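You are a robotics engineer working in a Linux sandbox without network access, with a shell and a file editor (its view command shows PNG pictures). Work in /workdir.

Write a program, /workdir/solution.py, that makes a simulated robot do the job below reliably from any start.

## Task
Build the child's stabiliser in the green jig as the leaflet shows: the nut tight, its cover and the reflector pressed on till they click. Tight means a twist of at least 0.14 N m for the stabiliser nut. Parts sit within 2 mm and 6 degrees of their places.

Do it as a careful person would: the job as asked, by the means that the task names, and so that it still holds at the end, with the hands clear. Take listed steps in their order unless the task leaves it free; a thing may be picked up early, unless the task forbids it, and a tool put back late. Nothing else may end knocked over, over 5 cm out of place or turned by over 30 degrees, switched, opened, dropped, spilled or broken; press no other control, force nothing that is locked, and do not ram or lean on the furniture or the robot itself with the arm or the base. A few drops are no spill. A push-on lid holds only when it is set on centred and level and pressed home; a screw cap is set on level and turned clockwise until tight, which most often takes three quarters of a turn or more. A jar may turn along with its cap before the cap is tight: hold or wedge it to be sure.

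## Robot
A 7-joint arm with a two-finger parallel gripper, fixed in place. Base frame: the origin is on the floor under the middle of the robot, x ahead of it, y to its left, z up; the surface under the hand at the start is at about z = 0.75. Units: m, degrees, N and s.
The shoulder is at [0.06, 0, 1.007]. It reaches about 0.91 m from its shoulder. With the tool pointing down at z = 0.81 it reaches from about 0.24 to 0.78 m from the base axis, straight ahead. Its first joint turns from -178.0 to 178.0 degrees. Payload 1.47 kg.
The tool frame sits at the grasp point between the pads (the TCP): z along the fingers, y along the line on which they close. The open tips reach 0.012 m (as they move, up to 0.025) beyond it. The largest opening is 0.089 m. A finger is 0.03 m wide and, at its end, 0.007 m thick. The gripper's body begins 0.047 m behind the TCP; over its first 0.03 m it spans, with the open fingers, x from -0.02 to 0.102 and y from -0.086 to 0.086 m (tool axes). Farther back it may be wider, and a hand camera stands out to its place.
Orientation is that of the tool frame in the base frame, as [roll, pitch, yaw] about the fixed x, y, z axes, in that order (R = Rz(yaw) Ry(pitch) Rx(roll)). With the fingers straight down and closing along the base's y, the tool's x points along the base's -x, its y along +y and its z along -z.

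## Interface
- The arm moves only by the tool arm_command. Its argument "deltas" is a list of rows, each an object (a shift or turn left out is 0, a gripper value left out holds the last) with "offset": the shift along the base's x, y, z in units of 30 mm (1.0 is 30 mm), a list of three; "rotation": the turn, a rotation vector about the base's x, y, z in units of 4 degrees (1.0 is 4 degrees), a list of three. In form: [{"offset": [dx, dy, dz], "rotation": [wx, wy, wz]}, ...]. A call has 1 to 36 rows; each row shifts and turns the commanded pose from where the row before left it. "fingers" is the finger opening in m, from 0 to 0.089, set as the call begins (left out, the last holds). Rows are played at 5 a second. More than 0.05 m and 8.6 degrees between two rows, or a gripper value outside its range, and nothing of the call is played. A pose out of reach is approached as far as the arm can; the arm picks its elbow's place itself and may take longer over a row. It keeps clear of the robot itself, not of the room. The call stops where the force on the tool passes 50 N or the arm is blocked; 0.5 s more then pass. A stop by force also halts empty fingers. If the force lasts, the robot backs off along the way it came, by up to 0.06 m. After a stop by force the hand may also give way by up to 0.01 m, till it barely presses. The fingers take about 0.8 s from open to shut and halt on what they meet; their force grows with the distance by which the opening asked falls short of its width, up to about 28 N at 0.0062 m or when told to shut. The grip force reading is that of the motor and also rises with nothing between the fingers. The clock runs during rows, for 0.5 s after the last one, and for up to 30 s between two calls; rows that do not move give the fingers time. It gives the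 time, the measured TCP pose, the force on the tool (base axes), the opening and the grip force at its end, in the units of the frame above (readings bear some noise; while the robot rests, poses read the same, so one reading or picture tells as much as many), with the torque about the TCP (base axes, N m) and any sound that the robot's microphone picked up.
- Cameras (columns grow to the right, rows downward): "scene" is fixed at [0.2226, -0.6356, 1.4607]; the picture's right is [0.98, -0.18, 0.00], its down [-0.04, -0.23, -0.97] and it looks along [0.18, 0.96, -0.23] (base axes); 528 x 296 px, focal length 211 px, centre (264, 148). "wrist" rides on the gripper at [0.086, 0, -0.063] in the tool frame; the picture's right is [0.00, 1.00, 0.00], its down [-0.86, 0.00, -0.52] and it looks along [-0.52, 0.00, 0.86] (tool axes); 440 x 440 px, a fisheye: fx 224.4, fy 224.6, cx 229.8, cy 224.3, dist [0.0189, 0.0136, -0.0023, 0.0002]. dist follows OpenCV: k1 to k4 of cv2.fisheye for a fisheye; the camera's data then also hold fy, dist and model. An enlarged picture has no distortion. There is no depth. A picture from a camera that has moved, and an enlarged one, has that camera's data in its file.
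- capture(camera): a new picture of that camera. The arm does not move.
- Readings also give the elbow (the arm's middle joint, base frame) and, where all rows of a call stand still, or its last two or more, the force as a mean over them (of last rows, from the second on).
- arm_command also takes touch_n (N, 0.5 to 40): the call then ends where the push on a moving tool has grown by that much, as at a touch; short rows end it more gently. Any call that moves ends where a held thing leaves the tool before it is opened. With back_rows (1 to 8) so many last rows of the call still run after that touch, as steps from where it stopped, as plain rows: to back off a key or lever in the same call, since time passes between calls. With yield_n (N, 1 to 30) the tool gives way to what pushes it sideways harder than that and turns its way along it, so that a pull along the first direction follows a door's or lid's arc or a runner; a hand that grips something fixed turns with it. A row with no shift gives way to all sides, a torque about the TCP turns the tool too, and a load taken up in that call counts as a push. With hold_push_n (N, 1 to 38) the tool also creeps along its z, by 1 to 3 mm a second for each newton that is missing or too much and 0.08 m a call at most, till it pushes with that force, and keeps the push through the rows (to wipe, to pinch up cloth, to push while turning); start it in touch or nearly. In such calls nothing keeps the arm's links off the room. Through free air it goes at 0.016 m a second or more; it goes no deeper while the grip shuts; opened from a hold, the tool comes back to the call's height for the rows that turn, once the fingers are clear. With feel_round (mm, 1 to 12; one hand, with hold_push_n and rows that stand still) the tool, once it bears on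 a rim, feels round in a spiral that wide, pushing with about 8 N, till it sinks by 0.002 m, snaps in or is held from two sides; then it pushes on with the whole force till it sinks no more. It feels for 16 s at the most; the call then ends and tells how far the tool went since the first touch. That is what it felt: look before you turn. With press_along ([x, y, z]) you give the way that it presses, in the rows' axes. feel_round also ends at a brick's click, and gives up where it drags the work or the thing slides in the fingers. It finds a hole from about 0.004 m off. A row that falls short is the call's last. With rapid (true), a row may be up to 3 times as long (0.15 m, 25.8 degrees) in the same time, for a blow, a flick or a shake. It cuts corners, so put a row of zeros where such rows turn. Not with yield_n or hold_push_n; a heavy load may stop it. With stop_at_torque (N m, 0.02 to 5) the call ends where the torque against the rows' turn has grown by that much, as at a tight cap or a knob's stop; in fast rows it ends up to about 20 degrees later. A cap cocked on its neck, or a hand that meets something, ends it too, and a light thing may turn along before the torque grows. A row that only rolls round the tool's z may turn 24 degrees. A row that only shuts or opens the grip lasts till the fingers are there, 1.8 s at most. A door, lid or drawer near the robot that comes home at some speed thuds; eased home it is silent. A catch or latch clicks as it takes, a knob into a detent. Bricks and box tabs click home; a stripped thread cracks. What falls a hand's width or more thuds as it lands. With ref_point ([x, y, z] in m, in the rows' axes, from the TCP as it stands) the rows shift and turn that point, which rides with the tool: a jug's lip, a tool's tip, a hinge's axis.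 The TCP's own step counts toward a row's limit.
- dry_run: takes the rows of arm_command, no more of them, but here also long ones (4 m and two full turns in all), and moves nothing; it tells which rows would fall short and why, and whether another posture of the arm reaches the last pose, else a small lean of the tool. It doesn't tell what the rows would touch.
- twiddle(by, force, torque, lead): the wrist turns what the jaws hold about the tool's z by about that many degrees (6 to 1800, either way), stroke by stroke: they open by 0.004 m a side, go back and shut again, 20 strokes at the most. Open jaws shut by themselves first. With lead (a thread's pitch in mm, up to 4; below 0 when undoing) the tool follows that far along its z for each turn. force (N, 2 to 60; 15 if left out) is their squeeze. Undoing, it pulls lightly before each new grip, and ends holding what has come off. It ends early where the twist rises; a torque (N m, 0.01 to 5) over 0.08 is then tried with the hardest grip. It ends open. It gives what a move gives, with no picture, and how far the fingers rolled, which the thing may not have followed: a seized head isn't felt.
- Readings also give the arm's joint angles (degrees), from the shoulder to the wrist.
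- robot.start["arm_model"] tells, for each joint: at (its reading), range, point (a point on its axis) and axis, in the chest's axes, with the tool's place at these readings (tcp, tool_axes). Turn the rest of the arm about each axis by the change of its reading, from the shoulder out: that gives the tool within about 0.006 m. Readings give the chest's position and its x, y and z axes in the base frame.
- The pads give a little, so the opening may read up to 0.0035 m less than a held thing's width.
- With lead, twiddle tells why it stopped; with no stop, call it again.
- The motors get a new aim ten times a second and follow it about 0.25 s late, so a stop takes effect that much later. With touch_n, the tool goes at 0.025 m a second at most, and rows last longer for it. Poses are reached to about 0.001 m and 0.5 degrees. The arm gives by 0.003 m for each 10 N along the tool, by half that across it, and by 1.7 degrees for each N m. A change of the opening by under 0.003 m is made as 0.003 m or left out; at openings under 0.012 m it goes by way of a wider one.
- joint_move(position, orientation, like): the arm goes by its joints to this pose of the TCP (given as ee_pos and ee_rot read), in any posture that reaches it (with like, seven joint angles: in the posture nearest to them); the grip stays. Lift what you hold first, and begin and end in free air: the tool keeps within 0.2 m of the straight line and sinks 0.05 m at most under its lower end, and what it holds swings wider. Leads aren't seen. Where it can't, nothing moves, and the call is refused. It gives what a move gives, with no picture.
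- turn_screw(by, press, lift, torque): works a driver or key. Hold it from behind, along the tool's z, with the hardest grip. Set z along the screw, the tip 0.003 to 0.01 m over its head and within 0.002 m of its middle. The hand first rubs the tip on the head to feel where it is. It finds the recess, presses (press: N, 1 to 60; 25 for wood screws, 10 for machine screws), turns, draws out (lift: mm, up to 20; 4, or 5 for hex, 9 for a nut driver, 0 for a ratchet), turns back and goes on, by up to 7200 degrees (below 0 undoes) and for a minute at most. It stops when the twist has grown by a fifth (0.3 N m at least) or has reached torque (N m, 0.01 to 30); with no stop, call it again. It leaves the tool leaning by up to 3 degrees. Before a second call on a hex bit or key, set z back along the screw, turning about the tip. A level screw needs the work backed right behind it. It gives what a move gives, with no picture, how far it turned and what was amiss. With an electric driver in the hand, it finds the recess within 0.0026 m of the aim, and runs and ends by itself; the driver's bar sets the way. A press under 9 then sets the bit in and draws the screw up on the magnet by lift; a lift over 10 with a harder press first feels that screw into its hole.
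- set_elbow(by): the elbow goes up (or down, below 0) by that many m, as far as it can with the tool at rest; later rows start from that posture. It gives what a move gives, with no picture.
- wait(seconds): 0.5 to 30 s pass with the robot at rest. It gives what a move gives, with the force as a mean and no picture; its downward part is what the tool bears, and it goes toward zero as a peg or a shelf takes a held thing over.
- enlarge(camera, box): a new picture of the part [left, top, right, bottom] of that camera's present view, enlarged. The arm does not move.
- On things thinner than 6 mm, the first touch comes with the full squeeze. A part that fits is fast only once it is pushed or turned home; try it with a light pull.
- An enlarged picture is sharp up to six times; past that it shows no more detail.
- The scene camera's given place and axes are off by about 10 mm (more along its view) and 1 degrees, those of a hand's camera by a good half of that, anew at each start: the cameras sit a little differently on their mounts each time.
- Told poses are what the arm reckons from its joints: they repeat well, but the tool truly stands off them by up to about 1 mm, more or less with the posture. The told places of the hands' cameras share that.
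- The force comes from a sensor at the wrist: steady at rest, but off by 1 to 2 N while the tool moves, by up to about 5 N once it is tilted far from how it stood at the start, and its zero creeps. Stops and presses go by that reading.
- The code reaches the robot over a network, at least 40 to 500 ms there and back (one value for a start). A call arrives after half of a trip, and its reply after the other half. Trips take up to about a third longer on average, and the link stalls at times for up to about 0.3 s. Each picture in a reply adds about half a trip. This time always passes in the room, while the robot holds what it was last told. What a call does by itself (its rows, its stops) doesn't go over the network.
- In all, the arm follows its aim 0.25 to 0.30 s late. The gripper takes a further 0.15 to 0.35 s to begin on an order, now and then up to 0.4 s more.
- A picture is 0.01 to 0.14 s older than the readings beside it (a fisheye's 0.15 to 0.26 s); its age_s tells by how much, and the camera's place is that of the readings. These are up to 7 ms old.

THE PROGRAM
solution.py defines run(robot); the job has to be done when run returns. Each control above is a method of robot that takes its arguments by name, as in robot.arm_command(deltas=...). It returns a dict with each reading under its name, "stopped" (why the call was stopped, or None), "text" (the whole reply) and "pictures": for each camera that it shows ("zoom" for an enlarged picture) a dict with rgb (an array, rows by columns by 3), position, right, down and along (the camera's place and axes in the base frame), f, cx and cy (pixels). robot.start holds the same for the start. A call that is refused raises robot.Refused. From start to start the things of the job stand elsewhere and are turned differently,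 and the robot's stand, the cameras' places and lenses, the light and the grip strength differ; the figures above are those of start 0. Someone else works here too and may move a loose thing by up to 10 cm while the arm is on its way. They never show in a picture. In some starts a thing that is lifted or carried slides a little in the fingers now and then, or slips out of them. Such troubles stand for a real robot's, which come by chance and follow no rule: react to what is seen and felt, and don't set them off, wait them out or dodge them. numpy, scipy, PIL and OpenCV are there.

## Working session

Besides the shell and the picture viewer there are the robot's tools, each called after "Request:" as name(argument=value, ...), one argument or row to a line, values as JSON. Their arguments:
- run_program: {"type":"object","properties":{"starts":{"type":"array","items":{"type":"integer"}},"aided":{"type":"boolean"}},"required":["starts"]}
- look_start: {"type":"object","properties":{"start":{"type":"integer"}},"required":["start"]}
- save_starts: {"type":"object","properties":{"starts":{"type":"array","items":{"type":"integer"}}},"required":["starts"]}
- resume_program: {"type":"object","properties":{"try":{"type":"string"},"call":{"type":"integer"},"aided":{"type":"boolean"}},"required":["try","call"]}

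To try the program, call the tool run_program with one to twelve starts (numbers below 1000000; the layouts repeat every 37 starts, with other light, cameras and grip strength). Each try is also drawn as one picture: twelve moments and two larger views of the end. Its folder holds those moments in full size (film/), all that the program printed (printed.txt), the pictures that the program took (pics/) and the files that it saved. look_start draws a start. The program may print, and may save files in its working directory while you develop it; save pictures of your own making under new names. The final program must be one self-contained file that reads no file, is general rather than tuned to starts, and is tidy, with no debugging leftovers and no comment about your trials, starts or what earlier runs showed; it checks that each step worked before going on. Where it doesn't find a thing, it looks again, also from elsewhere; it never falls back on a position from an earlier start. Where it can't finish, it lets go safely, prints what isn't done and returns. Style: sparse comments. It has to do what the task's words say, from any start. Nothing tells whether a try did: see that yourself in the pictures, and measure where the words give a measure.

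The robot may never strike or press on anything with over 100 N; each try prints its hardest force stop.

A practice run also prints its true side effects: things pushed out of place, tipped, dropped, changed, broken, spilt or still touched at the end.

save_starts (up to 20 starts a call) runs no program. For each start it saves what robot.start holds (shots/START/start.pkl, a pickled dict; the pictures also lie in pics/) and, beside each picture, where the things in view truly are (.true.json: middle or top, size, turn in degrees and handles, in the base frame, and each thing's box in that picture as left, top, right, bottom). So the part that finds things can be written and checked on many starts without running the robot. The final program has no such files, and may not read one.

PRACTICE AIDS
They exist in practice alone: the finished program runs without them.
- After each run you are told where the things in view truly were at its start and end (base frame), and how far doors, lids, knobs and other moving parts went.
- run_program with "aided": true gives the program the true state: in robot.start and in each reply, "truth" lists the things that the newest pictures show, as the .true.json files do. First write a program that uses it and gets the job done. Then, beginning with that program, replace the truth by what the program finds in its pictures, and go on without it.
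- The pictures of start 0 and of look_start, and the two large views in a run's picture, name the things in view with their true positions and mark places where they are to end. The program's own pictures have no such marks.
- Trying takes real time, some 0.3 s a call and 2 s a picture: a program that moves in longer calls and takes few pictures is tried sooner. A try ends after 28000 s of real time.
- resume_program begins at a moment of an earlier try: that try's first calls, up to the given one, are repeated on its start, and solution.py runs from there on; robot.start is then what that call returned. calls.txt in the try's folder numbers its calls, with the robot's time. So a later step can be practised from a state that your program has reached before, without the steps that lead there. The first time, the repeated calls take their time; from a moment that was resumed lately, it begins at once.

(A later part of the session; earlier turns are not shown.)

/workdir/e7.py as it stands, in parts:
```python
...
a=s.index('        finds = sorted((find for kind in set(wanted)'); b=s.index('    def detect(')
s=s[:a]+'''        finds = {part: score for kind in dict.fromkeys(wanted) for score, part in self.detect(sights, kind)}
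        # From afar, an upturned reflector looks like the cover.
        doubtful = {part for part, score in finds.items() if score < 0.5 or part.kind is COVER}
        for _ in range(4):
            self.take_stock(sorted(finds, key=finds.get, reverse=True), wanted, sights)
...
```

Request:
run_program(
  starts=[109,110,111,112,113,114,115,116,117,118,119,120],
)

```text
start 109: the program ran to its end; ended at 776 s after 315 calls; force stops 0; side effects: none; picture: runs/066_start109/film.png
truly, at the start (base frame, m): stabiliser axle bolt middle [0.341, 0.533, 0.782], turned 112.0 degrees; stabiliser washer middle [0.522, 0.383, 0.771], turned -49.0 degrees; brass wheel bush middle [0.464, 0.542, 0.767], turned 124.0 degrees; pink stabiliser wheel middle [0.24, 0.8, 0.766], turned 102.0 degrees; stabiliser washer middle [0.551, 0.35, 0.771], turned -49.0 degrees; white stabiliser leg middle [0.637, 0.361, 0.79], turned -43.0 degrees; stabiliser washer middle [0.581, 0.316, 0.771], turned -49.0 degrees; stabiliser nut middle [0.253, 0.58, 0.754], turned 131.0 degrees; black nut cover middle [0.417, 0.435, 0.759], turned -65.0 degrees; round orange reflector middle [0.796, 0.449, 0.757], turned -5.0 degrees
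truly, at the end (base frame, m): pink stabiliser wheel middle [0.389, 0.559, 0.788], turned 132.0 degrees; stabiliser washer middle [0.389, 0.559, 0.807], turned -12.0 degrees; white stabiliser leg middle [0.443, 0.504, 0.828], turned -45.0 degrees; stabiliser washer middle [0.389, 0.558, 0.813], turned -10.0 degrees; black nut cover middle [0.389, 0.559, 0.824], turned -119.0 degrees; round orange reflector middle [0.419, 0.528, 0.814], turned 97.0 degrees; stabiliser leaflet middle [0.556, 0.641, 0.883], turned -45.0 degrees; washer peg board middle [0.551, 0.35, 0.762], turned -49.0 degrees; leg rest middle [0.633, 0.365, 0.778], turned -43.0 degrees; reflector rest middle [0.707, 0.396, 0.756], turned -45.0 degrees; hand brush middle [0.813, 0.318, 0.789], turned 50.0 degrees
The stabiliser is built.

start 110: the program ran to its end; ended at 765 s after 309 calls; force stops 0; side effects: none; picture: runs/066_start110/film.png
truly, at the start (base frame, m): stabiliser axle bolt middle [0.282, 0.529, 0.782], turned -123.0 degrees; stabiliser washer middle [0.554, 0.213, 0.771], turned -47.0 degrees; brass wheel bush middle [0.44, 0.315, 0.767], turned -140.0 degrees; pink stabiliser wheel middle [0.376, 0.667, 0.766], turned -54.0 degrees; white stabiliser leg middle [0.675, 0.229, 0.79], turned -51.0 degrees; stabiliser nut middle [0.207, 0.657, 0.754], turned 145.0 degrees; black nut cover middle [0.237, 0.553, 0.759], turned -96.0 degrees; round orange reflector middle [0.867, 0.286, 0.757], turned 171.0 degrees; stabiliser leaflet middle [0.623, 0.486, 0.883], turned -45.0 degrees
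truly, at the end (base frame, m): pink stabiliser wheel middle [0.459, 0.418, 0.788], turned -33.0 degrees; stabiliser washer middle [0.46, 0.418, 0.807], turned -14.0 degrees; white stabiliser leg middle [0.514, 0.363, 0.828], turned -45.0 degrees; stabiliser washer middle [0.46, 0.417, 0.813], turned 21.0 degrees; black nut cover middle [0.46, 0.417, 0.824], turned -90.0 degrees; round orange reflector middle [0.49, 0.387, 0.814], turned -34.0 degrees; washer peg board middle [0.584, 0.181, 0.762], turned -47.0 degrees; stabiliser leaflet middle [0.623, 0.486, 0.883], turned -45.0 degrees; leg rest middle [0.672, 0.234, 0.778], turned -51.0 degrees; reflector rest middle [0.778, 0.255, 0.756], turned -45.0 degrees
The stabiliser is built.

start 111: the program ran to its end; ended at 775 s after 314 calls; force stops 0; side effects: none; picture: runs/066_start111/film.png
truly, at the start (base frame, m): stabiliser axle bolt middle [0.354, 0.504, 0.782], turned -68.0 degrees; brass wheel bush middle [0.424, 0.278, 0.767], turned -174.0 degrees; pink stabiliser wheel middle [0.371, 0.655, 0.766], turned -114.0 degrees; white stabiliser leg middle [0.699, 0.15, 0.79], turned -46.0 degrees; stabiliser nut middle [0.267, 0.482, 0.754], turned 152.0 degrees; black nut cover middle [0.393, 0.458, 0.759], turned -144.0 degrees; round orange reflector middle [0.473, 0.3, 0.765], turned 63.0 degrees
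truly, at the end (base frame, m): pink stabiliser wheel middle [0.461, 0.346, 0.788], turned -102.0 degrees; stabiliser washer middle [0.46, 0.347, 0.807], turned -12.0 degrees; white stabiliser leg middle [0.514, 0.292, 0.828], turned -45.0 degrees; stabiliser washer middle [0.46, 0.346, 0.813], turned 22.0 degrees; black nut cover middle [0.46, 0.346, 0.824], turned -109.0 degrees; round orange reflector middle [0.49, 0.317, 0.814], turned 119.0 degrees; stabiliser leaflet middle [0.625, 0.425, 0.883], turned -44.0 degrees; washer peg board middle [0.608, 0.104, 0.762], turned -44.0 degrees; leg rest middle [0.695, 0.154, 0.778], turned -46.0 degrees; reflector rest middle [0.778, 0.184, 0.756], turned -45.0 degrees; hand brush middle [0.884, 0.106, 0.789], turned 50.0 degrees
The stabiliser is built.

start 112: the program ran to its end; ended at 877 s after 326 calls; force stops 0; side effects: none; picture: runs/066_start112/film.png
truly, at the start (base frame, m): stabiliser axle bolt middle [0.245, 0.682, 0.782], turned -150.0 degrees; stabiliser washer middle [0.619, 0.256, 0.771], turned -37.0 degrees; brass wheel bush middle [0.49, 0.337, 0.767], turned -85.0 degrees; pink stabiliser wheel middle [0.337, 0.782, 0.766], turned -37.0 degrees; stabiliser washer middle [0.655, 0.228, 0.771], turned -37.0 degrees; white stabiliser leg middle [0.701, 0.295, 0.79], turned -50.0 degrees; stabiliser washer middle [0.691, 0.201, 0.771], turned -37.0 degrees; stabiliser nut middle [0.55, 0.458, 0.754], turned 81.0 degrees; black nut cover middle [0.249, 0.602, 0.759], turned 150.0 degrees; stabiliser leaflet middle [0.627, 0.57, 0.883], turned -45.0 degrees
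truly, at the end (base frame, m): pink stabiliser wheel middle [0.459, 0.488, 0.788], turned 15.0 degrees; white stabiliser leg middle [0.514, 0.434, 0.828], turned -45.0 degrees; stabiliser washer middle [0.46, 0.488, 0.813], turned 20.0 degrees; black nut cover middle [0.46, 0.488, 0.824], turned 164.0 degrees; round orange reflector middle [0.489, 0.458, 0.814], turned 121.0 degrees; washer peg board middle [0.655, 0.228, 0.762], turned -37.0 degrees; stabiliser leaflet middle [0.627, 0.57, 0.883], turned -45.0 degrees; leg rest middle [0.697, 0.3, 0.778], turned -50.0 degrees; reflector rest middle [0.778, 0.325, 0.756], turned -45.0 degrees
cover: the cover is no longer where it was
The stabiliser is built.

start 113: the program ran to its end; ended at 861 s after 322 calls; force stops 0; side effects: none; picture: runs/066_start113/film.png
truly, at the start (base frame, m): stabiliser axle bolt middle [0.325, 0.552, 0.782], turned -26.0 degrees; stabiliser washer middle [0.579, 0.141, 0.771], turned -53.0 degrees; brass wheel bush middle [0.378, 0.607, 0.767], turned 52.0 degrees; pink stabiliser wheel middle [0.244, 0.706, 0.766], turned 43.0 degrees; stabiliser washer middle [0.606, 0.105, 0.771], turned -53.0 degrees; white stabiliser leg middle [0.677, 0.168, 0.79], turned -55.0 degrees; stabiliser washer middle [0.634, 0.069, 0.771], turned -53.0 degrees; stabiliser nut middle [0.318, 0.487, 0.754], turned 50.0 degrees; black nut cover middle [0.421, 0.274, 0.759], turned 119.0 degrees; round orange reflector middle [0.56, 0.296, 0.758], turned -85.0 degrees; washer peg board middle [0.606, 0.105, 0.762], turned -53.0 degrees; leg rest middle [0.674, 0.172, 0.778], turned -55.0 degrees
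truly, at the end (base frame, m): pink stabiliser wheel middle [0.424, 0.381, 0.788], turned 44.0 degrees; stabiliser washer middle [0.424, 0.382, 0.807], turned -12.0 degrees; white stabiliser leg middle [0.479, 0.328, 0.828], turned -45.0 degrees; stabiliser washer middle [0.425, 0.381, 0.813], turned -16.0 degrees; black nut cover middle [0.424, 0.382, 0.824], turned -177.0 degrees; round orange reflector middle [0.455, 0.352, 0.814], turned -6.0 degrees; washer peg board middle [0.606, 0.105, 0.762], turned -53.0 degrees; stabiliser leaflet middle [0.592, 0.464, 0.883], turned -45.0 degrees; leg rest middle [0.674, 0.172, 0.778], turned -55.0 degrees; reflector rest middle [0.743, 0.219, 0.756], turned -45.0 degrees
reflector: the reflector is not where it seemed to be
The stabiliser is built.

start 114: the program ran to its end; ended at 878 s after 295 calls; force stops 0; side effects: none; picture: runs/066_start114/film.png
truly, at the start (base frame, m): stabiliser axle bolt middle [0.051, 0.67, 0.782], turned -110.0 degrees; stabiliser washer middle [0.442, 0.255, 0.771], turned -62.0 degrees; brass wheel bush middle [0.333, 0.47, 0.767], turned -19.0 degrees; pink stabiliser wheel middle [0.181, 0.765, 0.766], turned 166.0 degrees; stabiliser washer middle [0.463, 0.215, 0.771], turned -62.0 degrees; white stabiliser leg middle [0.544, 0.252, 0.79], turned -45.0 degrees; stabiliser washer middle [0.484, 0.175, 0.771], turned -62.0 degrees; stabiliser nut middle [0.242, 0.517, 0.754], turned -164.0 degrees; black nut cover middle [0.162, 0.525, 0.759], turned -88.0 degrees; round orange reflector middle [0.645, 0.374, 0.757], turned -112.0 degrees; stabiliser leaflet middle [0.45, 0.535, 0.883], turned -45.0 degrees; washer peg board middle [0.463,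 0.215, 0.762], turned -62.0 degrees
truly, at the end (base frame, m): stabiliser washer middle [0.283, 0.453, 0.807], turned -16.0 degrees; pink stabiliser wheel middle [0.282, 0.453, 0.788], turned 177.0 degrees; white stabiliser leg middle [0.337, 0.399, 0.828], turned -45.0 degrees; stabiliser washer middle [0.283, 0.452, 0.813], turned -8.0 degrees; black nut cover middle [0.283, 0.452, 0.824], turned -90.0 degrees; round orange reflector middle [0.313, 0.423, 0.814], turned 83.0 degrees; washer peg board middle [0.463, 0.215, 0.762], turned -62.0 degrees; stabiliser leaflet middle [0.45, 0.535, 0.883], turned -45.0 degrees; leg rest middle [0.54, 0.256, 0.778], turned -45.0 degrees; reflector rest middle [0.601, 0.29, 0.756], turned -45.0 degrees
The stabiliser is built.

start 115: the program ran to its end; ended at 796 s after 299 calls; force stops 0; side effects: none; picture: runs/066_start115/film.png
truly, at the start (base frame, m): stabiliser axle bolt middle [0.217, 0.735, 0.782], turned -33.0 degrees; stabiliser washer middle [0.596, 0.212, 0.771], turned -43.0 degrees; brass wheel bush middle [0.332, 0.538, 0.767], turned -13.0 degrees; pink stabiliser wheel middle [0.281, 0.638, 0.766], turned -132.0 degrees; stabiliser washer middle [0.629, 0.181, 0.771], turned -43.0 degrees; white stabiliser leg middle [0.646, 0.278, 0.79], turned -42.0 degrees; stabiliser washer middle [0.661, 0.15, 0.771], turned -43.0 degrees; stabiliser nut middle [0.334, 0.462, 0.754], turned -31.0 degrees; black nut cover middle [0.426, 0.343, 0.759], turned 152.0 degrees; round orange reflector middle [0.789, 0.343, 0.757], turned -149.0 degrees; washer peg board middle [0.629, 0.181, 0.762], turned -43.0 degrees; leg rest middle [0.642, 0.282, 0.778], turned -42.0 degrees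; stabiliser leaflet middle [0.592, 0.535, 0.883], turned -45.0 degrees
truly, at the end (base frame, m): pink stabiliser wheel middle [0.425, 0.453, 0.788], turned -132.0 degrees; stabiliser washer middle [0.424, 0.453, 0.807], turned -13.0 degrees; white stabiliser leg middle [0.479, 0.399, 0.828], turned -45.0 degrees; stabiliser washer middle [0.425, 0.453, 0.813], turned 26.0 degrees; black nut cover middle [0.424, 0.452, 0.824], turned -143.0 degrees; round orange reflector middle [0.454, 0.423, 0.814], turned -73.0 degrees; stabiliser leaflet middle [0.592, 0.535, 0.883], turned -45.0 degrees; leg rest middle [0.642, 0.282, 0.778], turned -42.0 degrees; washer peg board middle [0.629, 0.181, 0.762], turned -43.0 degrees; reflector rest middle [0.743, 0.29, 0.756], turned -45.0 degrees; hand brush middle [0.849, 0.212, 0.789], turned 50.0 degrees
The stabiliser is built.

start 116: the program ran to its end; ended at 904 s after 338 calls; force stops 0; side effects: none; picture: runs/066_start116/film.png
truly, at the start (base frame, m): stabiliser axle bolt middle [0.492, 0.379, 0.782], turned 101.0 degrees; stabiliser washer middle [0.524, 0.187, 0.771], turned -49.0 degrees; brass wheel bush middle [0.32, 0.443, 0.767], turned 44.0 degrees; pink stabiliser wheel middle [0.205, 0.668, 0.766], turned -126.0 degrees; stabiliser washer middle [0.554, 0.153, 0.771], turned -49.0 degrees; white stabiliser leg middle [0.638, 0.206, 0.79], turned -54.0 degrees; stabiliser washer middle [0.584, 0.119, 0.771], turned -49.0 degrees; stabiliser nut middle [0.275, 0.532, 0.754], turned -111.0 degrees; black nut cover middle [0.168, 0.55, 0.759], turned 66.0 degrees; round orange reflector middle [0.469, 0.235, 0.757], turned -53.0 degrees; stabiliser leaflet middle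 [0.556, 0.5, 0.883], turned -45.0 degrees; washer peg board middle [0.554, 0.153, 0.762], turned -49.0 degrees; leg rest middle [0.635, 0.211, 0.778], turned -54.0 degrees; reflector rest middle [0.707, 0.255, 0.756], turned -45.0 degrees
truly, at the end (base frame, m): pink stabiliser wheel middle [0.389, 0.418, 0.788], turned -135.0 degrees; stabiliser washer middle [0.389, 0.417, 0.807], turned -14.0 degrees; white stabiliser leg middle [0.443, 0.363, 0.828], turned -45.0 degrees; stabiliser washer middle [0.389, 0.417, 0.813], turned 18.0 degrees; black nut cover middle [0.389, 0.417, 0.824], turned 76.0 degrees; round orange reflector middle [0.419, 0.387, 0.814], turned -37.0 degrees; washer peg board middle [0.554, 0.153, 0.762], turned -49.0 degrees; stabiliser leaflet middle [0.556, 0.5, 0.883], turned -45.0 degrees; leg rest middle [0.635, 0.211, 0.778], turned -54.0 degrees; reflector rest middle [0.707, 0.255, 0.756], turned -45.0 degrees
bush: the move ended early
cover: the cover is no longer where it was
The stabiliser is built.

start 117: the program ran to its end; ended at 910 s after 312 calls; force stops 0; side effects: none; picture: runs/066_start117/film.png
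truly, at the start (base frame, m): stabiliser axle bolt middle [0.606, -0.261, 0.782], turned 149.0 degrees; stabiliser washer middle [0.198, -0.604, 0.771], turned -132.0 degrees; brass wheel bush middle [0.479, -0.402, 0.767], turned -105.0 degrees; pink stabiliser wheel middle [0.7, -0.353, 0.766], turned -78.0 degrees; stabiliser washer middle [0.168, -0.638, 0.771], turned -132.0 degrees; white stabiliser leg middle [0.213, -0.713, 0.79], turned -137.0 degrees; stabiliser washer middle [0.138, -0.671, 0.771], turned -132.0 degrees; round orange reflector middle [0.237, -0.547, 0.757], turned -101.0 degrees
truly, at the end (base frame, m): pink stabiliser wheel middle [0.418, -0.459, 0.788], turned -66.0 degrees; stabiliser washer middle [0.418, -0.459, 0.807], turned -108.0 degrees; white stabiliser leg middle [0.363, -0.513, 0.828], turned -135.0 degrees; stabiliser washer middle [0.417, -0.459, 0.813], turned -63.0 degrees; black nut cover middle [0.417, -0.46, 0.824], turned -29.0 degrees; round orange reflector middle [0.388, -0.489, 0.814], turned -85.0 degrees; washer peg board middle [0.168, -0.638, 0.762], turned -132.0 degrees; stabiliser leaflet middle [0.5, -0.627, 0.883], turned -135.0 degrees; leg rest middle [0.217, -0.709, 0.778], turned -137.0 degrees; reflector rest middle [0.255, -0.778, 0.756], turned -135.0 degrees
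The stabiliser is built.

start 118: the program ran to its end; ended at 836 s after 329 calls; force stops 0; side effects: none; picture: runs/066_start118/film.png
truly, at the start (base frame, m): stabiliser axle bolt middle [0.473, 0.285, 0.782], turned -65.0 degrees; brass wheel bush middle [0.431, 0.325, 0.767], turned -60.0 degrees; pink stabiliser wheel middle [0.225, 0.644, 0.766], turned -155.0 degrees; white stabiliser leg middle [0.707, 0.205, 0.79], turned -49.0 degrees; stabiliser nut middle [0.343, 0.517, 0.754], turned 164.0 degrees; black nut cover middle [0.395, 0.533, 0.759], turned 15.0 degrees; round orange reflector middle [0.52, 0.342, 0.765], turned 111.0 degrees
truly, at the end (base frame, m): pink stabiliser wheel middle [0.46, 0.417, 0.788], turned -153.0 degrees; stabiliser washer middle [0.46, 0.417, 0.807], turned -12.0 degrees; white stabiliser leg middle [0.514, 0.363, 0.828], turned -45.0 degrees; stabiliser washer middle [0.46, 0.417, 0.813], turned 27.0 degrees; black nut cover middle [0.46, 0.417, 0.824], turned 82.0 degrees; round orange reflector middle [0.49, 0.387, 0.814], turned 141.0 degrees; washer peg board middle [0.612, 0.183, 0.762], turned -37.0 degrees; stabiliser leaflet middle [0.634, 0.486, 0.883], turned -44.0 degrees; leg rest middle [0.703, 0.209, 0.778], turned -49.0 degrees; reflector rest middle [0.778, 0.254, 0.756], turned -45.0 degrees
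wheel: the wheel is no longer where it was
The stabiliser is built.

start 119: the program ran to its end; ended at 781 s after 299 calls; force stops 0; side effects: none; picture: runs/066_start119/film.png
truly, at the start (base frame, m): stabiliser axle bolt middle [0.368, 0.407, 0.782], turned 62.0 degrees; stabiliser washer middle [0.54, 0.261, 0.771], turned -33.0 degrees; brass wheel bush middle [0.279, 0.534, 0.767], turned 43.0 degrees; pink stabiliser wheel middle [0.338, 0.775, 0.766], turned -13.0 degrees; stabiliser washer middle [0.578, 0.237, 0.771], turned -33.0 degrees; white stabiliser leg middle [0.665, 0.265, 0.79], turned -49.0 degrees; stabiliser washer middle [0.616, 0.213, 0.771], turned -33.0 degrees; stabiliser nut middle [0.441, 0.342, 0.754], turned 160.0 degrees; black nut cover middle [0.391, 0.533, 0.759], turned 167.0 degrees; round orange reflector middle [0.706, 0.312, 0.757], turned 74.0 degrees; washer peg board middle [0.578, 0.237, 0.762], turned -33.0 degrees; leg rest middle [0.661, 0.269, 0.778], turned -49.0 degrees; stabiliser leaflet middle [0.592, 0.535, 0.883], turned -45.0 degrees; reflector rest middle [0.742, 0.29, 0.756], turned -45.0 degrees
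truly, at the end (base frame, m): pink stabiliser wheel middle [0.424, 0.452, 0.788], turned 26.0 degrees; stabiliser washer middle [0.424, 0.453, 0.807], turned -16.0 degrees; white stabiliser leg middle [0.478, 0.399, 0.828], turned -45.0 degrees; stabiliser washer middle [0.424, 0.452, 0.813], turned 26.0 degrees; black nut cover middle [0.424, 0.452, 0.824], turned -178.0 degrees; round orange reflector middle [0.454, 0.423, 0.814], turned -51.0 degrees; washer peg board middle [0.578, 0.237, 0.762], turned -33.0 degrees; stabiliser leaflet middle [0.592, 0.535, 0.883], turned -45.0 degrees; leg rest middle [0.661, 0.269, 0.778], turned -49.0 degrees; reflector rest middle [0.741, 0.29, 0.756], turned -45.0 degrees
The stabiliser is built.

start 120: the program ran to its end; ended at 786 s after 302 calls; force stops 0; side effects: none; picture: runs/066_start120/film.png
truly, at the start (base frame, m): stabiliser axle bolt middle [0.291, 0.756, 0.782], turned 48.0 degrees; stabiliser washer middle [0.376, 0.258, 0.771], turned -37.0 degrees; brass wheel bush middle [0.205, 0.535, 0.767], turned 127.0 degrees; pink stabiliser wheel middle [0.09, 0.636, 0.766], turned -61.0 degrees; stabiliser washer middle [0.412, 0.231, 0.771], turned -37.0 degrees; white stabiliser leg middle [0.499, 0.267, 0.79], turned -45.0 degrees; stabiliser washer middle [0.448, 0.204, 0.771], turned -37.0 degrees; stabiliser nut middle [0.244, 0.723, 0.754], turned 144.0 degrees; black nut cover middle [0.132, 0.49, 0.759], turned 134.0 degrees; round orange reflector middle [0.613, 0.207, 0.757], turned -177.0 degrees; stabiliser leaflet middle [0.447, 0.517, 0.883], turned -47.0 degrees; washer peg board middle [0.412, 0.231, 0.762], turned -37.0 degrees; leg rest middle [0.495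, 0.271, 0.778], turned -45.0 degrees; reflector rest middle [0.601, 0.29, 0.756], turned -45.0 degrees
truly, at the end (base frame, m): pink stabiliser wheel middle [0.283, 0.453, 0.788], turned -80.0 degrees; stabiliser washer middle [0.283, 0.453, 0.807], turned -33.0 degrees; white stabiliser leg middle [0.337, 0.399, 0.828], turned -45.0 degrees; stabiliser washer middle [0.283, 0.452, 0.813], turned 8.0 degrees; black nut cover middle [0.283, 0.452, 0.824], turned 127.0 degrees; round orange reflector middle [0.313, 0.423, 0.814], turned -163.0 degrees; stabiliser leaflet middle [0.447, 0.517, 0.883], turned -47.0 degrees; washer peg board middle [0.412, 0.231, 0.762], turned -37.0 degrees; leg rest middle [0.495, 0.271, 0.778], turned -45.0 degrees; hand brush middle [0.707, 0.212, 0.789], turned 50.0 degrees
The stabiliser is built.
```

```bash
cd /workdir && cat lg.sh mo.py && grep -n -B8 -A8 "ended early" runs/066_start116/log.txt | cut -c1-220; for s in 109 110 111 112 113 114 115 116 117 118 119 120; do echo $s $(grep END runs/066_start$s/log.txt); done; ls runs/066_start116 | head -5
```

```text
#!/bin/bash
grep -vE "^     o[0-9]+ (pinpoint|measure|regauge) .* (0\.[6-9][0-9]|1\.00) |regauge cpu|measure cpu|pick (bolt|washer|bush|wheel|leg|nut|cover|refl)|reply [0-9.]+ +\{'hardest|survey cpu|calibrate cpu" runs/$1/log.txt | sed 's/  */ /g; s/\[ /[/g; s/ \]/]/g' | cut -c1-${2:-130}
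import sys,glob,cv2,numpy as np
from PIL import Image
run=sys.argv[1]; size=int(sys.argv[2]); ims=[]
for n in sys.argv[3:]:
    r=run
    if ':' in n: r,n=n.split(':')
    f=glob.glob(f'/workdir/runs/{r}/o{int(n):03d}_*.jpg')[0] if n.isdigit() else f'/workdir/runs/{r}/{n}.jpg'
    im=np.array(Image.open(f))
    for k in range(im.shape[1]//im.shape[0]):
        t=cv2.resize(im[:,k*im.shape[0]:(k+1)*im.shape[0]],(size,size),interpolation=cv2.INTER_AREA); cv2.putText(t,n,(3,14),0,0.5,(0,255,255),1); ims.append(t)
c=min(len(ims),1320//size); o=np.zeros((size*((len(ims)+c-1)//c),size*c,3),np.uint8)
for k,i in enumerate(ims): o[k//c*size:k//c*size+size,k%c*size:k%c*size+size]=i
Image.fromarray(o).save('/workdir/pics/a.png')
43-  measure cpu 0.5 
44-  plan_pick cpu 0.3 bush angles [140.   0.   0.] gap 29 room 8.0 pad [ 0. -0. 11.]
45-     o021 pinpoint bush 0.88 [-66.3 -30.   -0.3] lean 0 moved [-0.5 -0.   0.4]
46-     o022 support bush 0.98 [-66.4 -30.   -0.3] lean 0 moved [ 0.   0.1 -0. ]
47-     o023 regauge bush 0.87 [-65.  -30.1  -1.2] lean 0 moved [ 0.   0.  -0.2]
48-  regauge cpu 0.1  gap 15.4
49-[241s] insert bush
50-      reply 243.5 stopped in row 5: the held thing left the tool; the commanded pose is now the measured one {} 
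51:  TROUBLE in insert the move ended early s4
52-[247s] seek bush
53-     o024 find_pose bush 0.85 [-51.5 -23.6  -0.4] lean 0 moved [ 0.2 -0.  -0.2]
54-     o025 LOCATE bush guess [-48.1 -24.1   0. ] 0.85 [-51.5 -23.6  16.6] lean 0
55-[266s] pick bush
56-     o026 best_of bush 0.71 [-51.6 -23.5  -0.2] lean 0 moved [ 0.  -0.1 -0.2]
57-  measure cpu 0.3 
58-  plan_pick cpu 1.3 bush angles [140. -10.   0.] gap 29 room 7.1 pad [-9. -0. 15.]
59-     o027 pinpoint bush 0.85 [-51.7 -23.3  -0.5] lean 0 moved [-0.1 -0.1  0.3]
109 END 2
110 END 2
111 END 2
112 END 2
113 END 2
114 END 2
115 END 2
116 END 2
117 END 2
118 END 2
119 END 2
120 END 2
calls.txt
end.jpg
film
film.png
l025.pkl
```

```bash
cd /workdir && python3 - <<'EOF'
import cv2,numpy as np
ims=[cv2.resize(cv2.imread(f'runs/066_start{s}/end.jpg'),(330,330)) for s in range(109,121)]
cv2.imwrite('pics/a.png',np.vstack([np.hstack(ims[i:i+4]) for i in (0,4,8)]))
EOF
```

```text
(no output)
```

View /workdir/pics/a.png

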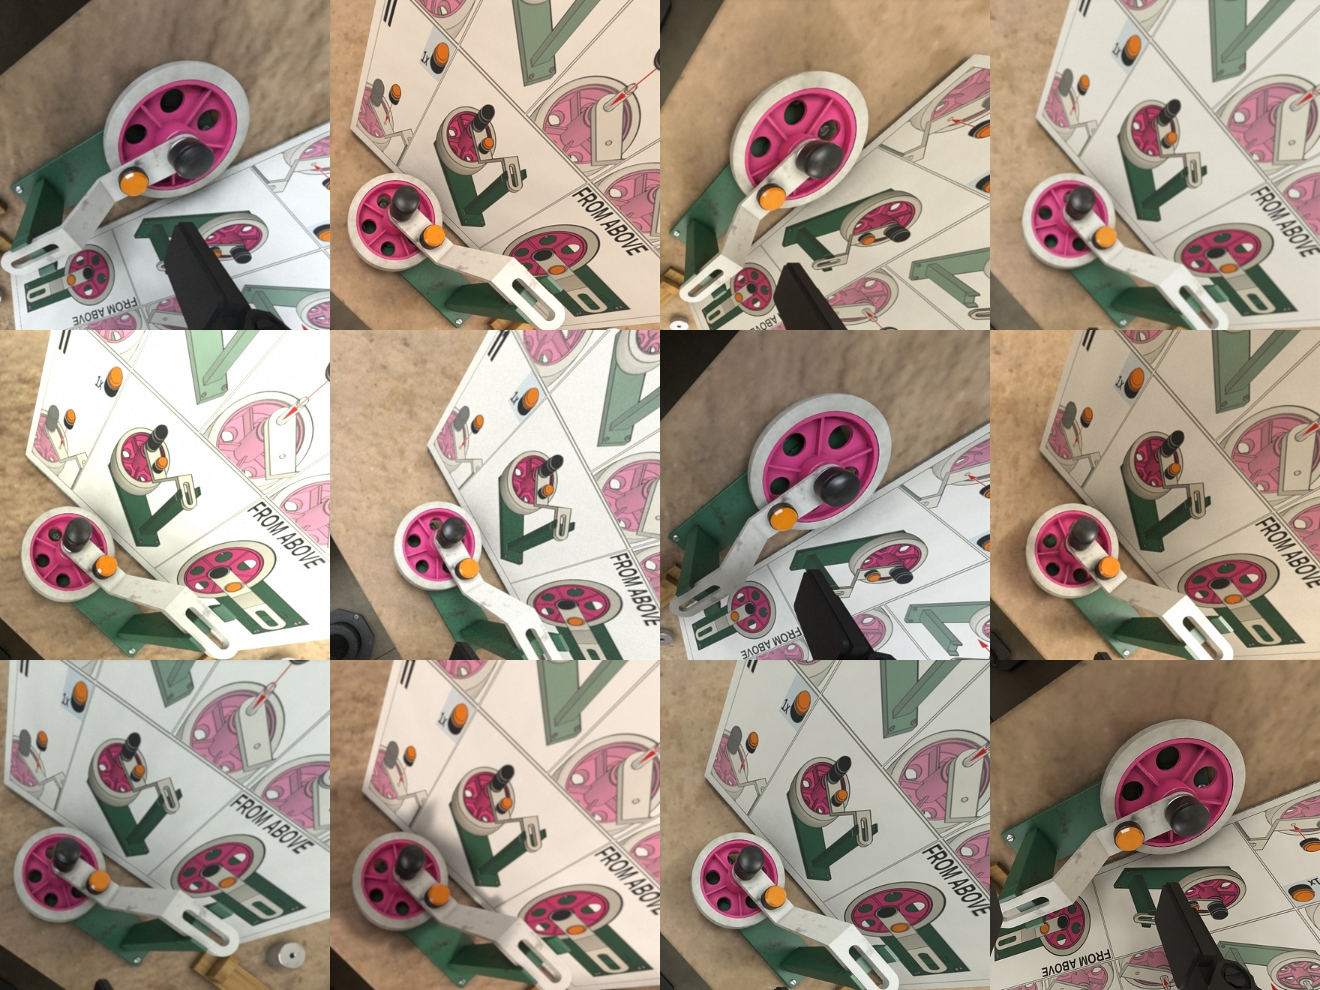

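Request:
run_program(
  starts=[121,122,123,124,125,126,127,128,129,130,131,132],
)

```text
start 121: the program ran to its end; ended at 756 s after 295 calls; force stops 0; side effects: none; picture: runs/067_start121/film.png
truly, at the start (base frame, m): stabiliser axle bolt middle [0.287, 0.442, 0.782], turned 172.0 degrees; brass wheel bush middle [0.248, 0.457, 0.767], turned -39.0 degrees; pink stabiliser wheel middle [0.176, 0.68, 0.766], turned -43.0 degrees; white stabiliser leg middle [0.601, 0.188, 0.79], turned -44.0 degrees; stabiliser nut middle [0.365, 0.251, 0.754], turned 36.0 degrees; black nut cover middle [0.214, 0.489, 0.759], turned 52.0 degrees
truly, at the end (base frame, m): pink stabiliser wheel middle [0.354, 0.382, 0.788], turned -49.0 degrees; stabiliser washer middle [0.354, 0.382, 0.807], turned -10.0 degrees; white stabiliser leg middle [0.408, 0.328, 0.828], turned -45.0 degrees; stabiliser washer middle [0.354, 0.381, 0.813], turned -2.0 degrees; black nut cover middle [0.354, 0.382, 0.824], turned 60.0 degrees; round orange reflector middle [0.384, 0.352, 0.814], turned 162.0 degrees; stabiliser leaflet middle [0.521, 0.464, 0.883], turned -45.0 degrees; washer peg board middle [0.553, 0.122, 0.762], turned -55.0 degrees; leg rest middle [0.597, 0.192, 0.778], turned -44.0 degrees; reflector rest middle [0.672, 0.219, 0.756], turned -45.0 degrees; hand brush middle [0.778, 0.142, 0.789], turned 50.0 degrees
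The stabiliser is built.

start 122: the program ran to its end; ended at 1070 s after 354 calls; force stops 0; side effects: none; picture: runs/067_start122/film.png
truly, at the start (base frame, m): stabiliser axle bolt middle [0.339, 0.402, 0.782], turned 161.0 degrees; stabiliser washer middle [0.562, 0.169, 0.771], turned -42.0 degrees; brass wheel bush middle [0.284, 0.628, 0.767], turned -109.0 degrees; pink stabiliser wheel middle [0.223, 0.74, 0.766], turned 98.0 degrees; stabiliser washer middle [0.595, 0.138, 0.771], turned -42.0 degrees; white stabiliser leg middle [0.638, 0.207, 0.79], turned -47.0 degrees; stabiliser washer middle [0.628, 0.108, 0.771], turned -42.0 degrees; stabiliser nut middle [0.223, 0.455, 0.754], turned -178.0 degrees; black nut cover middle [0.378, 0.343, 0.759], turned -98.0 degrees; round orange reflector middle [0.791, 0.288, 0.757], turned 91.0 degrees; stabiliser leaflet middle [0.539, 0.505, 0.883], turned -45.0 degrees; washer peg board middle [0.595, 0.138, 0.762], turned -42.0 degrees; leg rest middle [0.634, 0.212, 0.778], turned -47.0 degrees
truly, at the end (base frame, m): pink stabiliser wheel middle [0.389, 0.417, 0.788], turned 100.0 degrees; white stabiliser leg middle [0.443, 0.363, 0.828], turned -45.0 degrees; stabiliser washer middle [0.389, 0.417, 0.813], turned 29.0 degrees; black nut cover middle [0.389, 0.417, 0.824], turned 151.0 degrees; round orange reflector middle [0.419, 0.387, 0.814], turned -152.0 degrees; stabiliser leaflet middle [0.539, 0.505, 0.883], turned -45.0 degrees; washer peg board middle [0.594, 0.138, 0.762], turned -43.0 degrees; leg rest middle [0.634, 0.212, 0.778], turned -47.0 degrees; reflector rest middle [0.707, 0.254, 0.756], turned -45.0 degrees
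wheel: the move ended early
wheel: the move ended early
The stabiliser is built.

start 123: the program ran to its end; ended at 763 s after 313 calls; force stops 0; side effects: none; picture: runs/067_start123/film.png
truly, at the start (base frame, m): brass wheel bush middle [0.41, 0.304, 0.767], turned -177.0 degrees; pink stabiliser wheel middle [0.248, 0.608, 0.766], turned 42.0 degrees; white stabiliser leg middle [0.637, 0.197, 0.79], turned -43.0 degrees; stabiliser nut middle [0.432, 0.273, 0.754], turned -103.0 degrees; black nut cover middle [0.309, 0.528, 0.759], turned 79.0 degrees; round orange reflector middle [0.466, 0.316, 0.765], turned -93.0 degrees
truly, at the end (base frame, m): pink stabiliser wheel middle [0.424, 0.382, 0.788], turned 43.0 degrees; white stabiliser leg middle [0.478, 0.328, 0.828], turned -45.0 degrees; stabiliser washer middle [0.425, 0.382, 0.813], turned 27.0 degrees; black nut cover middle [0.424, 0.382, 0.824], turned 92.0 degrees; round orange reflector middle [0.454, 0.352, 0.814], turned -48.0 degrees; leg rest middle [0.633, 0.201, 0.778], turned -43.0 degrees; washer peg board middle [0.614, 0.102, 0.762], turned -38.0 degrees; stabiliser leaflet middle [0.592, 0.464, 0.883], turned -45.0 degrees; reflector rest middle [0.743, 0.219, 0.756], turned -45.0 degrees
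The stabiliser is built.

start 124: the program ran to its end; ended at 815 s after 328 calls; force stops 0; side effects: none; picture: runs/067_start124/film.png
truly, at the start (base frame, m): stabiliser axle bolt middle [0.43, 0.414, 0.782], turned 42.0 degrees; stabiliser washer middle [0.527, 0.315, 0.771], turned -35.0 degrees; brass wheel bush middle [0.354, 0.478, 0.767], turned -90.0 degrees; pink stabiliser wheel middle [0.211, 0.784, 0.766], turned -103.0 degrees; stabiliser washer middle [0.564, 0.289, 0.771], turned -35.0 degrees; white stabiliser leg middle [0.648, 0.341, 0.79], turned -54.0 degrees; stabiliser washer middle [0.601, 0.263, 0.771], turned -35.0 degrees; stabiliser nut middle [0.394, 0.617, 0.754], turned -59.0 degrees; black nut cover middle [0.366, 0.726, 0.759], turned 17.0 degrees; round orange reflector middle [0.821, 0.422, 0.757], turned -29.0 degrees; washer peg board middle [0.564, 0.289, 0.762], turned -35.0 degrees; leg rest middle [0.645, 0.346, 0.778], turned -54.0 degrees
truly, at the end (base frame, m): pink stabiliser wheel middle [0.424, 0.524, 0.788], turned -91.0 degrees; stabiliser washer middle [0.424, 0.524, 0.807], turned -12.0 degrees; white stabiliser leg middle [0.478, 0.469, 0.828], turned -45.0 degrees; stabiliser washer middle [0.424, 0.523, 0.813], turned 10.0 degrees; black nut cover middle [0.424, 0.523, 0.824], turned 114.0 degrees; round orange reflector middle [0.454, 0.494, 0.814], turned 86.0 degrees; stabiliser leaflet middle [0.592, 0.606, 0.883], turned -45.0 degrees; washer peg board middle [0.564, 0.289, 0.762], turned -35.0 degrees; leg rest middle [0.645, 0.346, 0.778], turned -54.0 degrees; reflector rest middle [0.742, 0.361, 0.756], turned -45.0 degrees; hand brush middle [0.849, 0.283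, 0.789], turned 50.0 degrees
The stabiliser is built.

start 125: the program ran to its end; ended at 862 s after 327 calls; force stops 0; side effects: none; picture: runs/067_start125/film.png
truly, at the start (base frame, m): stabiliser axle bolt middle [0.269, 0.616, 0.782], turned 112.0 degrees; stabiliser washer middle [0.535, 0.277, 0.771], turned -56.0 degrees; brass wheel bush middle [0.316, 0.518, 0.767], turned -143.0 degrees; pink stabiliser wheel middle [0.252, 0.788, 0.766], turned -37.0 degrees; stabiliser washer middle [0.56, 0.24, 0.771], turned -56.0 degrees; white stabiliser leg middle [0.6, 0.302, 0.79], turned -46.0 degrees; stabiliser washer middle [0.585, 0.202, 0.771], turned -56.0 degrees; stabiliser nut middle [0.348, 0.432, 0.754], turned 13.0 degrees; black nut cover middle [0.318, 0.706, 0.759], turned 66.0 degrees; round orange reflector middle [0.441, 0.446, 0.765], turned -63.0 degrees; stabiliser leaflet middle [0.549, 0.559, 0.883], turned -44.0 degrees; washer peg board middle [0.56, 0.24, 0.762], turned -56.0 degrees; leg rest middle [0.596, 0.307, 0.778], turned -46.0 degrees
truly, at the end (base frame, m): pink stabiliser wheel middle [0.389, 0.487, 0.788], turned -15.0 degrees; stabiliser washer middle [0.389, 0.488, 0.807], turned -10.0 degrees; white stabiliser leg middle [0.443, 0.434, 0.828], turned -45.0 degrees; stabiliser washer middle [0.389, 0.488, 0.813], turned -4.0 degrees; black nut cover middle [0.389, 0.488, 0.824], turned -7.0 degrees; round orange reflector middle [0.419, 0.458, 0.814], turned -38.0 degrees; stabiliser leaflet middle [0.549, 0.559, 0.883], turned -44.0 degrees; leg rest middle [0.596, 0.307, 0.778], turned -46.0 degrees; washer peg board middle [0.56, 0.24, 0.762], turned -56.0 degrees; reflector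 rest middle [0.707, 0.325, 0.756], turned -45.0 degrees; hand brush middle [0.813, 0.248, 0.789], turned 50.0 degrees
The stabiliser is built.

start 126: the program ran to its end; ended at 841 s after 324 calls; force stops 0; side effects: none; picture: runs/067_start126/film.png
truly, at the start (base frame, m): stabiliser axle bolt middle [0.029, 0.728, 0.782], turned -115.0 degrees; stabiliser washer middle [0.426, 0.283, 0.771], turned -39.0 degrees; brass wheel bush middle [0.349, 0.517, 0.767], turned 84.0 degrees; pink stabiliser wheel middle [0.229, 0.796, 0.766], turned -52.0 degrees; stabiliser washer middle [0.461, 0.255, 0.771], turned -39.0 degrees; white stabiliser leg middle [0.545, 0.279, 0.79], turned -47.0 degrees; stabiliser nut middle [0.209, 0.627, 0.754], turned -29.0 degrees; black nut cover middle [0.156, 0.554, 0.759], turned -76.0 degrees; stabiliser leaflet middle [0.486, 0.57, 0.883], turned -45.0 degrees
truly, at the end (base frame, m): pink stabiliser wheel middle [0.319, 0.487, 0.788], turned -30.0 degrees; stabiliser washer middle [0.318, 0.488, 0.807], turned -11.0 degrees; white stabiliser leg middle [0.372, 0.434, 0.828], turned -45.0 degrees; stabiliser washer middle [0.318, 0.488, 0.813], turned 6.0 degrees; black nut cover middle [0.318, 0.488, 0.824], turned -85.0 degrees; round orange reflector middle [0.348, 0.458, 0.814], turned -156.0 degrees; stabiliser leaflet middle [0.486, 0.57, 0.883], turned -45.0 degrees; washer peg board middle [0.461, 0.255, 0.762], turned -39.0 degrees; leg rest middle [0.541, 0.283, 0.778], turned -47.0 degrees; reflector rest middle [0.636, 0.325, 0.756], turned -45.0 degrees; hand brush middle [0.743, 0.248, 0.789], turned 50.0 degrees
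nut: the nut is not in the fingers
The stabiliser is built.

start 127: the program ran to its end; ended at 1003 s after 368 calls; force stops 0; side effects: none; picture: runs/067_start127/film.png
truly, at the start (base frame, m): stabiliser axle bolt middle [0.554, 0.299, 0.782], turned -103.0 degrees; stabiliser washer middle [0.619, 0.256, 0.771], turned -55.0 degrees; brass wheel bush middle [0.492, 0.314, 0.767], turned -13.0 degrees; pink stabiliser wheel middle [0.367, 0.803, 0.766], turned -9.0 degrees; stabiliser washer middle [0.644, 0.219, 0.771], turned -55.0 degrees; white stabiliser leg middle [0.669, 0.306, 0.79], turned -48.0 degrees; stabiliser washer middle [0.67, 0.182, 0.771], turned -55.0 degrees; stabiliser nut middle [0.38, 0.536, 0.754], turned 172.0 degrees; black nut cover middle [0.439, 0.416, 0.759], turned -142.0 degrees; washer peg board middle [0.644, 0.219, 0.762], turned -55.0 degrees
truly, at the end (base frame, m): pink stabiliser wheel middle [0.459, 0.488, 0.788], turned 2.0 degrees; stabiliser washer middle [0.459, 0.488, 0.807], turned -14.0 degrees; white stabiliser leg middle [0.514, 0.434, 0.828], turned -45.0 degrees; stabiliser washer middle [0.46, 0.488, 0.813], turned -5.0 degrees; black nut cover middle [0.46, 0.488, 0.824], turned 91.0 degrees; leg rest middle [0.665, 0.311, 0.778], turned -48.0 degrees; washer peg board middle [0.644, 0.219, 0.762], turned -55.0 degrees; stabiliser leaflet middle [0.631, 0.56, 0.883], turned -44.0 degrees; reflector rest middle [0.778, 0.325, 0.756], turned -45.0 degrees
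reflector: the fingers cannot close on the reflector where it lay
reflector: the fingers cannot close on the reflector where it lay
reflector: the fingers cannot close on the reflector where it lay
reflector: the fingers cannot close on the reflector where it lay
reflector: the fingers cannot close on the reflector where it lay
reflector: the fingers cannot close on the reflector where it lay
reflector: the fingers cannot close on the reflector where it lay
Not done: reflector (reflector: too many attempts)

start 128: the program ran to its end; ended at 766 s after 295 calls; force stops 0; side effects: none; picture: runs/067_start128/film.png
truly, at the start (base frame, m): stabiliser axle bolt middle [0.366, 0.345, 0.782], turned -172.0 degrees; stabiliser washer middle [0.566, 0.135, 0.771], turned -37.0 degrees; brass wheel bush middle [0.243, 0.451, 0.767], turned -71.0 degrees; pink stabiliser wheel middle [0.246, 0.662, 0.766], turned -174.0 degrees; stabiliser washer middle [0.602, 0.108, 0.771], turned -37.0 degrees; white stabiliser leg middle [0.669, 0.156, 0.79], turned -48.0 degrees; stabiliser washer middle [0.638, 0.081, 0.771], turned -37.0 degrees; stabiliser nut middle [0.312, 0.498, 0.754], turned -132.0 degrees; black nut cover middle [0.34, 0.411, 0.759], turned 74.0 degrees; round orange reflector middle [0.479, 0.218, 0.757], turned 11.0 degrees; washer peg board middle [0.602, 0.108, 0.762], turned -37.0 degrees
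truly, at the end (base frame, m): pink stabiliser wheel middle [0.424, 0.382, 0.788], turned -173.0 degrees; white stabiliser leg middle [0.479, 0.328, 0.828], turned -45.0 degrees; stabiliser washer middle [0.425, 0.382, 0.813], turned 7.0 degrees; black nut cover middle [0.424, 0.382, 0.824], turned 68.0 degrees; round orange reflector middle [0.454, 0.352, 0.814], turned 137.0 degrees; stabiliser leaflet middle [0.588, 0.455, 0.883], turned -47.0 degrees; washer peg board middle [0.602, 0.108, 0.762], turned -37.0 degrees; leg rest middle [0.665, 0.161, 0.778], turned -48.0 degrees; reflector rest middle [0.743, 0.219, 0.756], turned -45.0 degrees
The stabiliser is built.

start 129: the program ran to its end; ended at 963 s after 367 calls; force stops 0; side effects: none; picture: runs/067_start129/film.png
truly, at the start (base frame, m): stabiliser axle bolt middle [0.433, 0.2, 0.782], turned -127.0 degrees; stabiliser washer middle [0.556, 0.088, 0.771], turned -38.0 degrees; brass wheel bush middle [0.381, 0.387, 0.767], turned 134.0 degrees; pink stabiliser wheel middle [0.344, 0.598, 0.766], turned -97.0 degrees; stabiliser washer middle [0.591, 0.06, 0.771], turned -38.0 degrees; white stabiliser leg middle [0.663, 0.108, 0.79], turned -36.0 degrees; stabiliser washer middle [0.627, 0.032, 0.771], turned -38.0 degrees; stabiliser nut middle [0.335, 0.32, 0.754], turned -152.0 degrees; black nut cover middle [0.531, 0.271, 0.759], turned -62.0 degrees; round orange reflector middle [0.561, 0.203, 0.758], turned -156.0 degrees; washer peg board middle [0.591, 0.06, 0.762], turned -38.0 degrees
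truly, at the end (base frame, m): stabiliser axle bolt middle [0.423, 0.28, 0.767], turned 114.0 degrees; stabiliser washer middle [0.476, 0.29, 0.759], turned 33.0 degrees; brass wheel bush middle [0.381, 0.387, 0.767], turned 134.0 degrees; pink stabiliser wheel middle [0.344, 0.598, 0.766], turned -97.0 degrees; white stabiliser leg middle [0.663, 0.108, 0.79], turned -36.0 degrees; stabiliser nut middle [0.335, 0.32, 0.754], turned -152.0 degrees; black nut cover middle [0.31, 0.389, 0.759], turned -152.0 degrees; washer peg board middle [0.591, 0.06, 0.762], turned -38.0 degrees; stabiliser leaflet middle [0.592, 0.394, 0.883], turned -45.0 degrees; leg rest middle [0.658, 0.111, 0.778], turned -36.0 degrees; reflector rest middle [0.742, 0.148, 0.756], turned -45.0 degrees
first washer: the washer is not in the fingers
first washer: the washer is not in the fingers
first washer: the washer is not in the fingers
first washer: the washer is not in the fingers
first washer: the fingers cannot close on the washer where it lay
first washer: the washer is not in the fingers
first washer: the washer is not in the fingers
Not done: first washer, bush, wheel, second washer, leg, third washer, nut, cover, reflector (first washer: too many attempts)

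start 130: the program ran to its end; ended at 882 s after 328 calls; force stops 0; side effects: none; picture: runs/067_start130/film.png
truly, at the start (base frame, m): stabiliser axle bolt middle [0.407, 0.557, 0.782], turned 22.0 degrees; stabiliser washer middle [0.588, 0.255, 0.771], turned -37.0 degrees; brass wheel bush middle [0.329, 0.5, 0.767], turned -134.0 degrees; pink stabiliser wheel middle [0.403, 0.738, 0.766], turned 131.0 degrees; stabiliser washer middle [0.623, 0.228, 0.771], turned -37.0 degrees; white stabiliser leg middle [0.717, 0.282, 0.79], turned -46.0 degrees; stabiliser washer middle [0.659, 0.2, 0.771], turned -37.0 degrees; stabiliser nut middle [0.508, 0.366, 0.754], turned 51.0 degrees; black nut cover middle [0.403, 0.491, 0.759], turned -71.0 degrees; round orange reflector middle [0.854, 0.317, 0.757], turned -148.0 degrees
truly, at the end (base frame, m): pink stabiliser wheel middle [0.495, 0.453, 0.788], turned 171.0 degrees; stabiliser washer middle [0.495, 0.452, 0.807], turned -12.0 degrees; white stabiliser leg middle [0.549, 0.398, 0.828], turned -45.0 degrees; stabiliser washer middle [0.495, 0.453, 0.813], turned 20.0 degrees; black nut cover middle [0.495, 0.452, 0.824], turned -55.0 degrees; round orange reflector middle [0.525, 0.422, 0.814], turned -133.0 degrees; washer peg board middle [0.623, 0.228, 0.762], turned -37.0 degrees; stabiliser leaflet middle [0.662, 0.535, 0.883], turned -45.0 degrees; leg rest middle [0.713, 0.286, 0.778], turned -46.0 degrees; reflector rest middle [0.813, 0.29, 0.756], turned -45.0 degrees
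nut: the nut sits badly in the fingers
The stabiliser is built.

start 131: the program ran to its end; ended at 930 s after 356 calls; force stops 0; side effects: none; picture: runs/067_start131/film.png
truly, at the start (base frame, m): stabiliser axle bolt middle [0.286, 0.561, 0.782], turned 168.0 degrees; stabiliser washer middle [0.605, 0.246, 0.771], turned -31.0 degrees; brass wheel bush middle [0.202, 0.655, 0.767], turned 105.0 degrees; pink stabiliser wheel middle [0.34, 0.791, 0.766], turned -69.0 degrees; stabiliser washer middle [0.643, 0.223, 0.771], turned -31.0 degrees; white stabiliser leg middle [0.707, 0.273, 0.79], turned -43.0 degrees; stabiliser washer middle [0.682, 0.199, 0.771], turned -31.0 degrees; stabiliser nut middle [0.338, 0.602, 0.754], turned 87.0 degrees; black nut cover middle [0.28, 0.696, 0.759], turned -33.0 degrees; round orange reflector middle [0.832, 0.374, 0.757], turned 15.0 degrees; washer peg board middle [0.643, 0.223, 0.762], turned -31.0 degrees; stabiliser leaflet middle [0.62, 0.568, 0.883], turned -46.0 degrees
truly, at the end (base frame, m): pink stabiliser wheel middle [0.46, 0.488, 0.788], turned -26.0 degrees; stabiliser washer middle [0.46, 0.488, 0.807], turned -55.0 degrees; white stabiliser leg middle [0.514, 0.434, 0.828], turned -45.0 degrees; stabiliser washer middle [0.46, 0.488, 0.813], turned 27.0 degrees; black nut cover middle [0.46, 0.488, 0.824], turned -27.0 degrees; round orange reflector middle [0.49, 0.458, 0.814], turned 147.0 degrees; washer peg board middle [0.643, 0.223, 0.762], turned -31.0 degrees; stabiliser leaflet middle [0.62, 0.568, 0.883], turned -46.0 degrees; leg rest middle [0.703, 0.277, 0.778], turned -43.0 degrees; reflector rest middle [0.778, 0.325, 0.756], turned -45.0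 degrees
reflector: the move ended early
The stabiliser is built.

start 132: the program ran to its end; ended at 818 s after 328 calls; force stops 0; side effects: none; picture: runs/067_start132/film.png
truly, at the start (base frame, m): stabiliser axle bolt middle [0.43, 0.282, 0.782], turned 4.0 degrees; stabiliser washer middle [0.502, 0.257, 0.771], turned -52.0 degrees; brass wheel bush middle [0.213, 0.594, 0.767], turned -47.0 degrees; pink stabiliser wheel middle [0.27, 0.745, 0.766], turned 69.0 degrees; stabiliser washer middle [0.53, 0.222, 0.771], turned -52.0 degrees; white stabiliser leg middle [0.583, 0.279, 0.79], turned -43.0 degrees; stabiliser washer middle [0.558, 0.187, 0.771], turned -52.0 degrees; stabiliser nut middle [0.319, 0.357, 0.754], turned -115.0 degrees; black nut cover middle [0.294, 0.527, 0.759], turned 13.0 degrees; round orange reflector middle [0.415, 0.393, 0.765], turned -97.0 degrees; washer peg board middle [0.53, 0.222, 0.762], turned -52.0 degrees; leg rest middle [0.579, 0.283, 0.778], turned -43.0 degrees
truly, at the end (base frame, m): pink stabiliser wheel middle [0.354, 0.452, 0.788], turned 91.0 degrees; white stabiliser leg middle [0.408, 0.399, 0.828], turned -45.0 degrees; stabiliser washer middle [0.353, 0.452, 0.813], turned 4.0 degrees; black nut cover middle [0.354, 0.452, 0.824], turned 20.0 degrees; round orange reflector middle [0.383, 0.423, 0.814], turned -112.0 degrees; stabiliser leaflet middle [0.521, 0.535, 0.883], turned -45.0 degrees; washer peg board middle [0.53, 0.222, 0.762], turned -52.0 degrees; leg rest middle [0.579, 0.283, 0.778], turned -43.0 degrees; reflector rest middle [0.672, 0.29, 0.756], turned -45.0 degrees; hand brush middle [0.778, 0.212, 0.789], turned 50.0 degrees
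bolt: the reflector is no longer where it was
The stabiliser is built.
```

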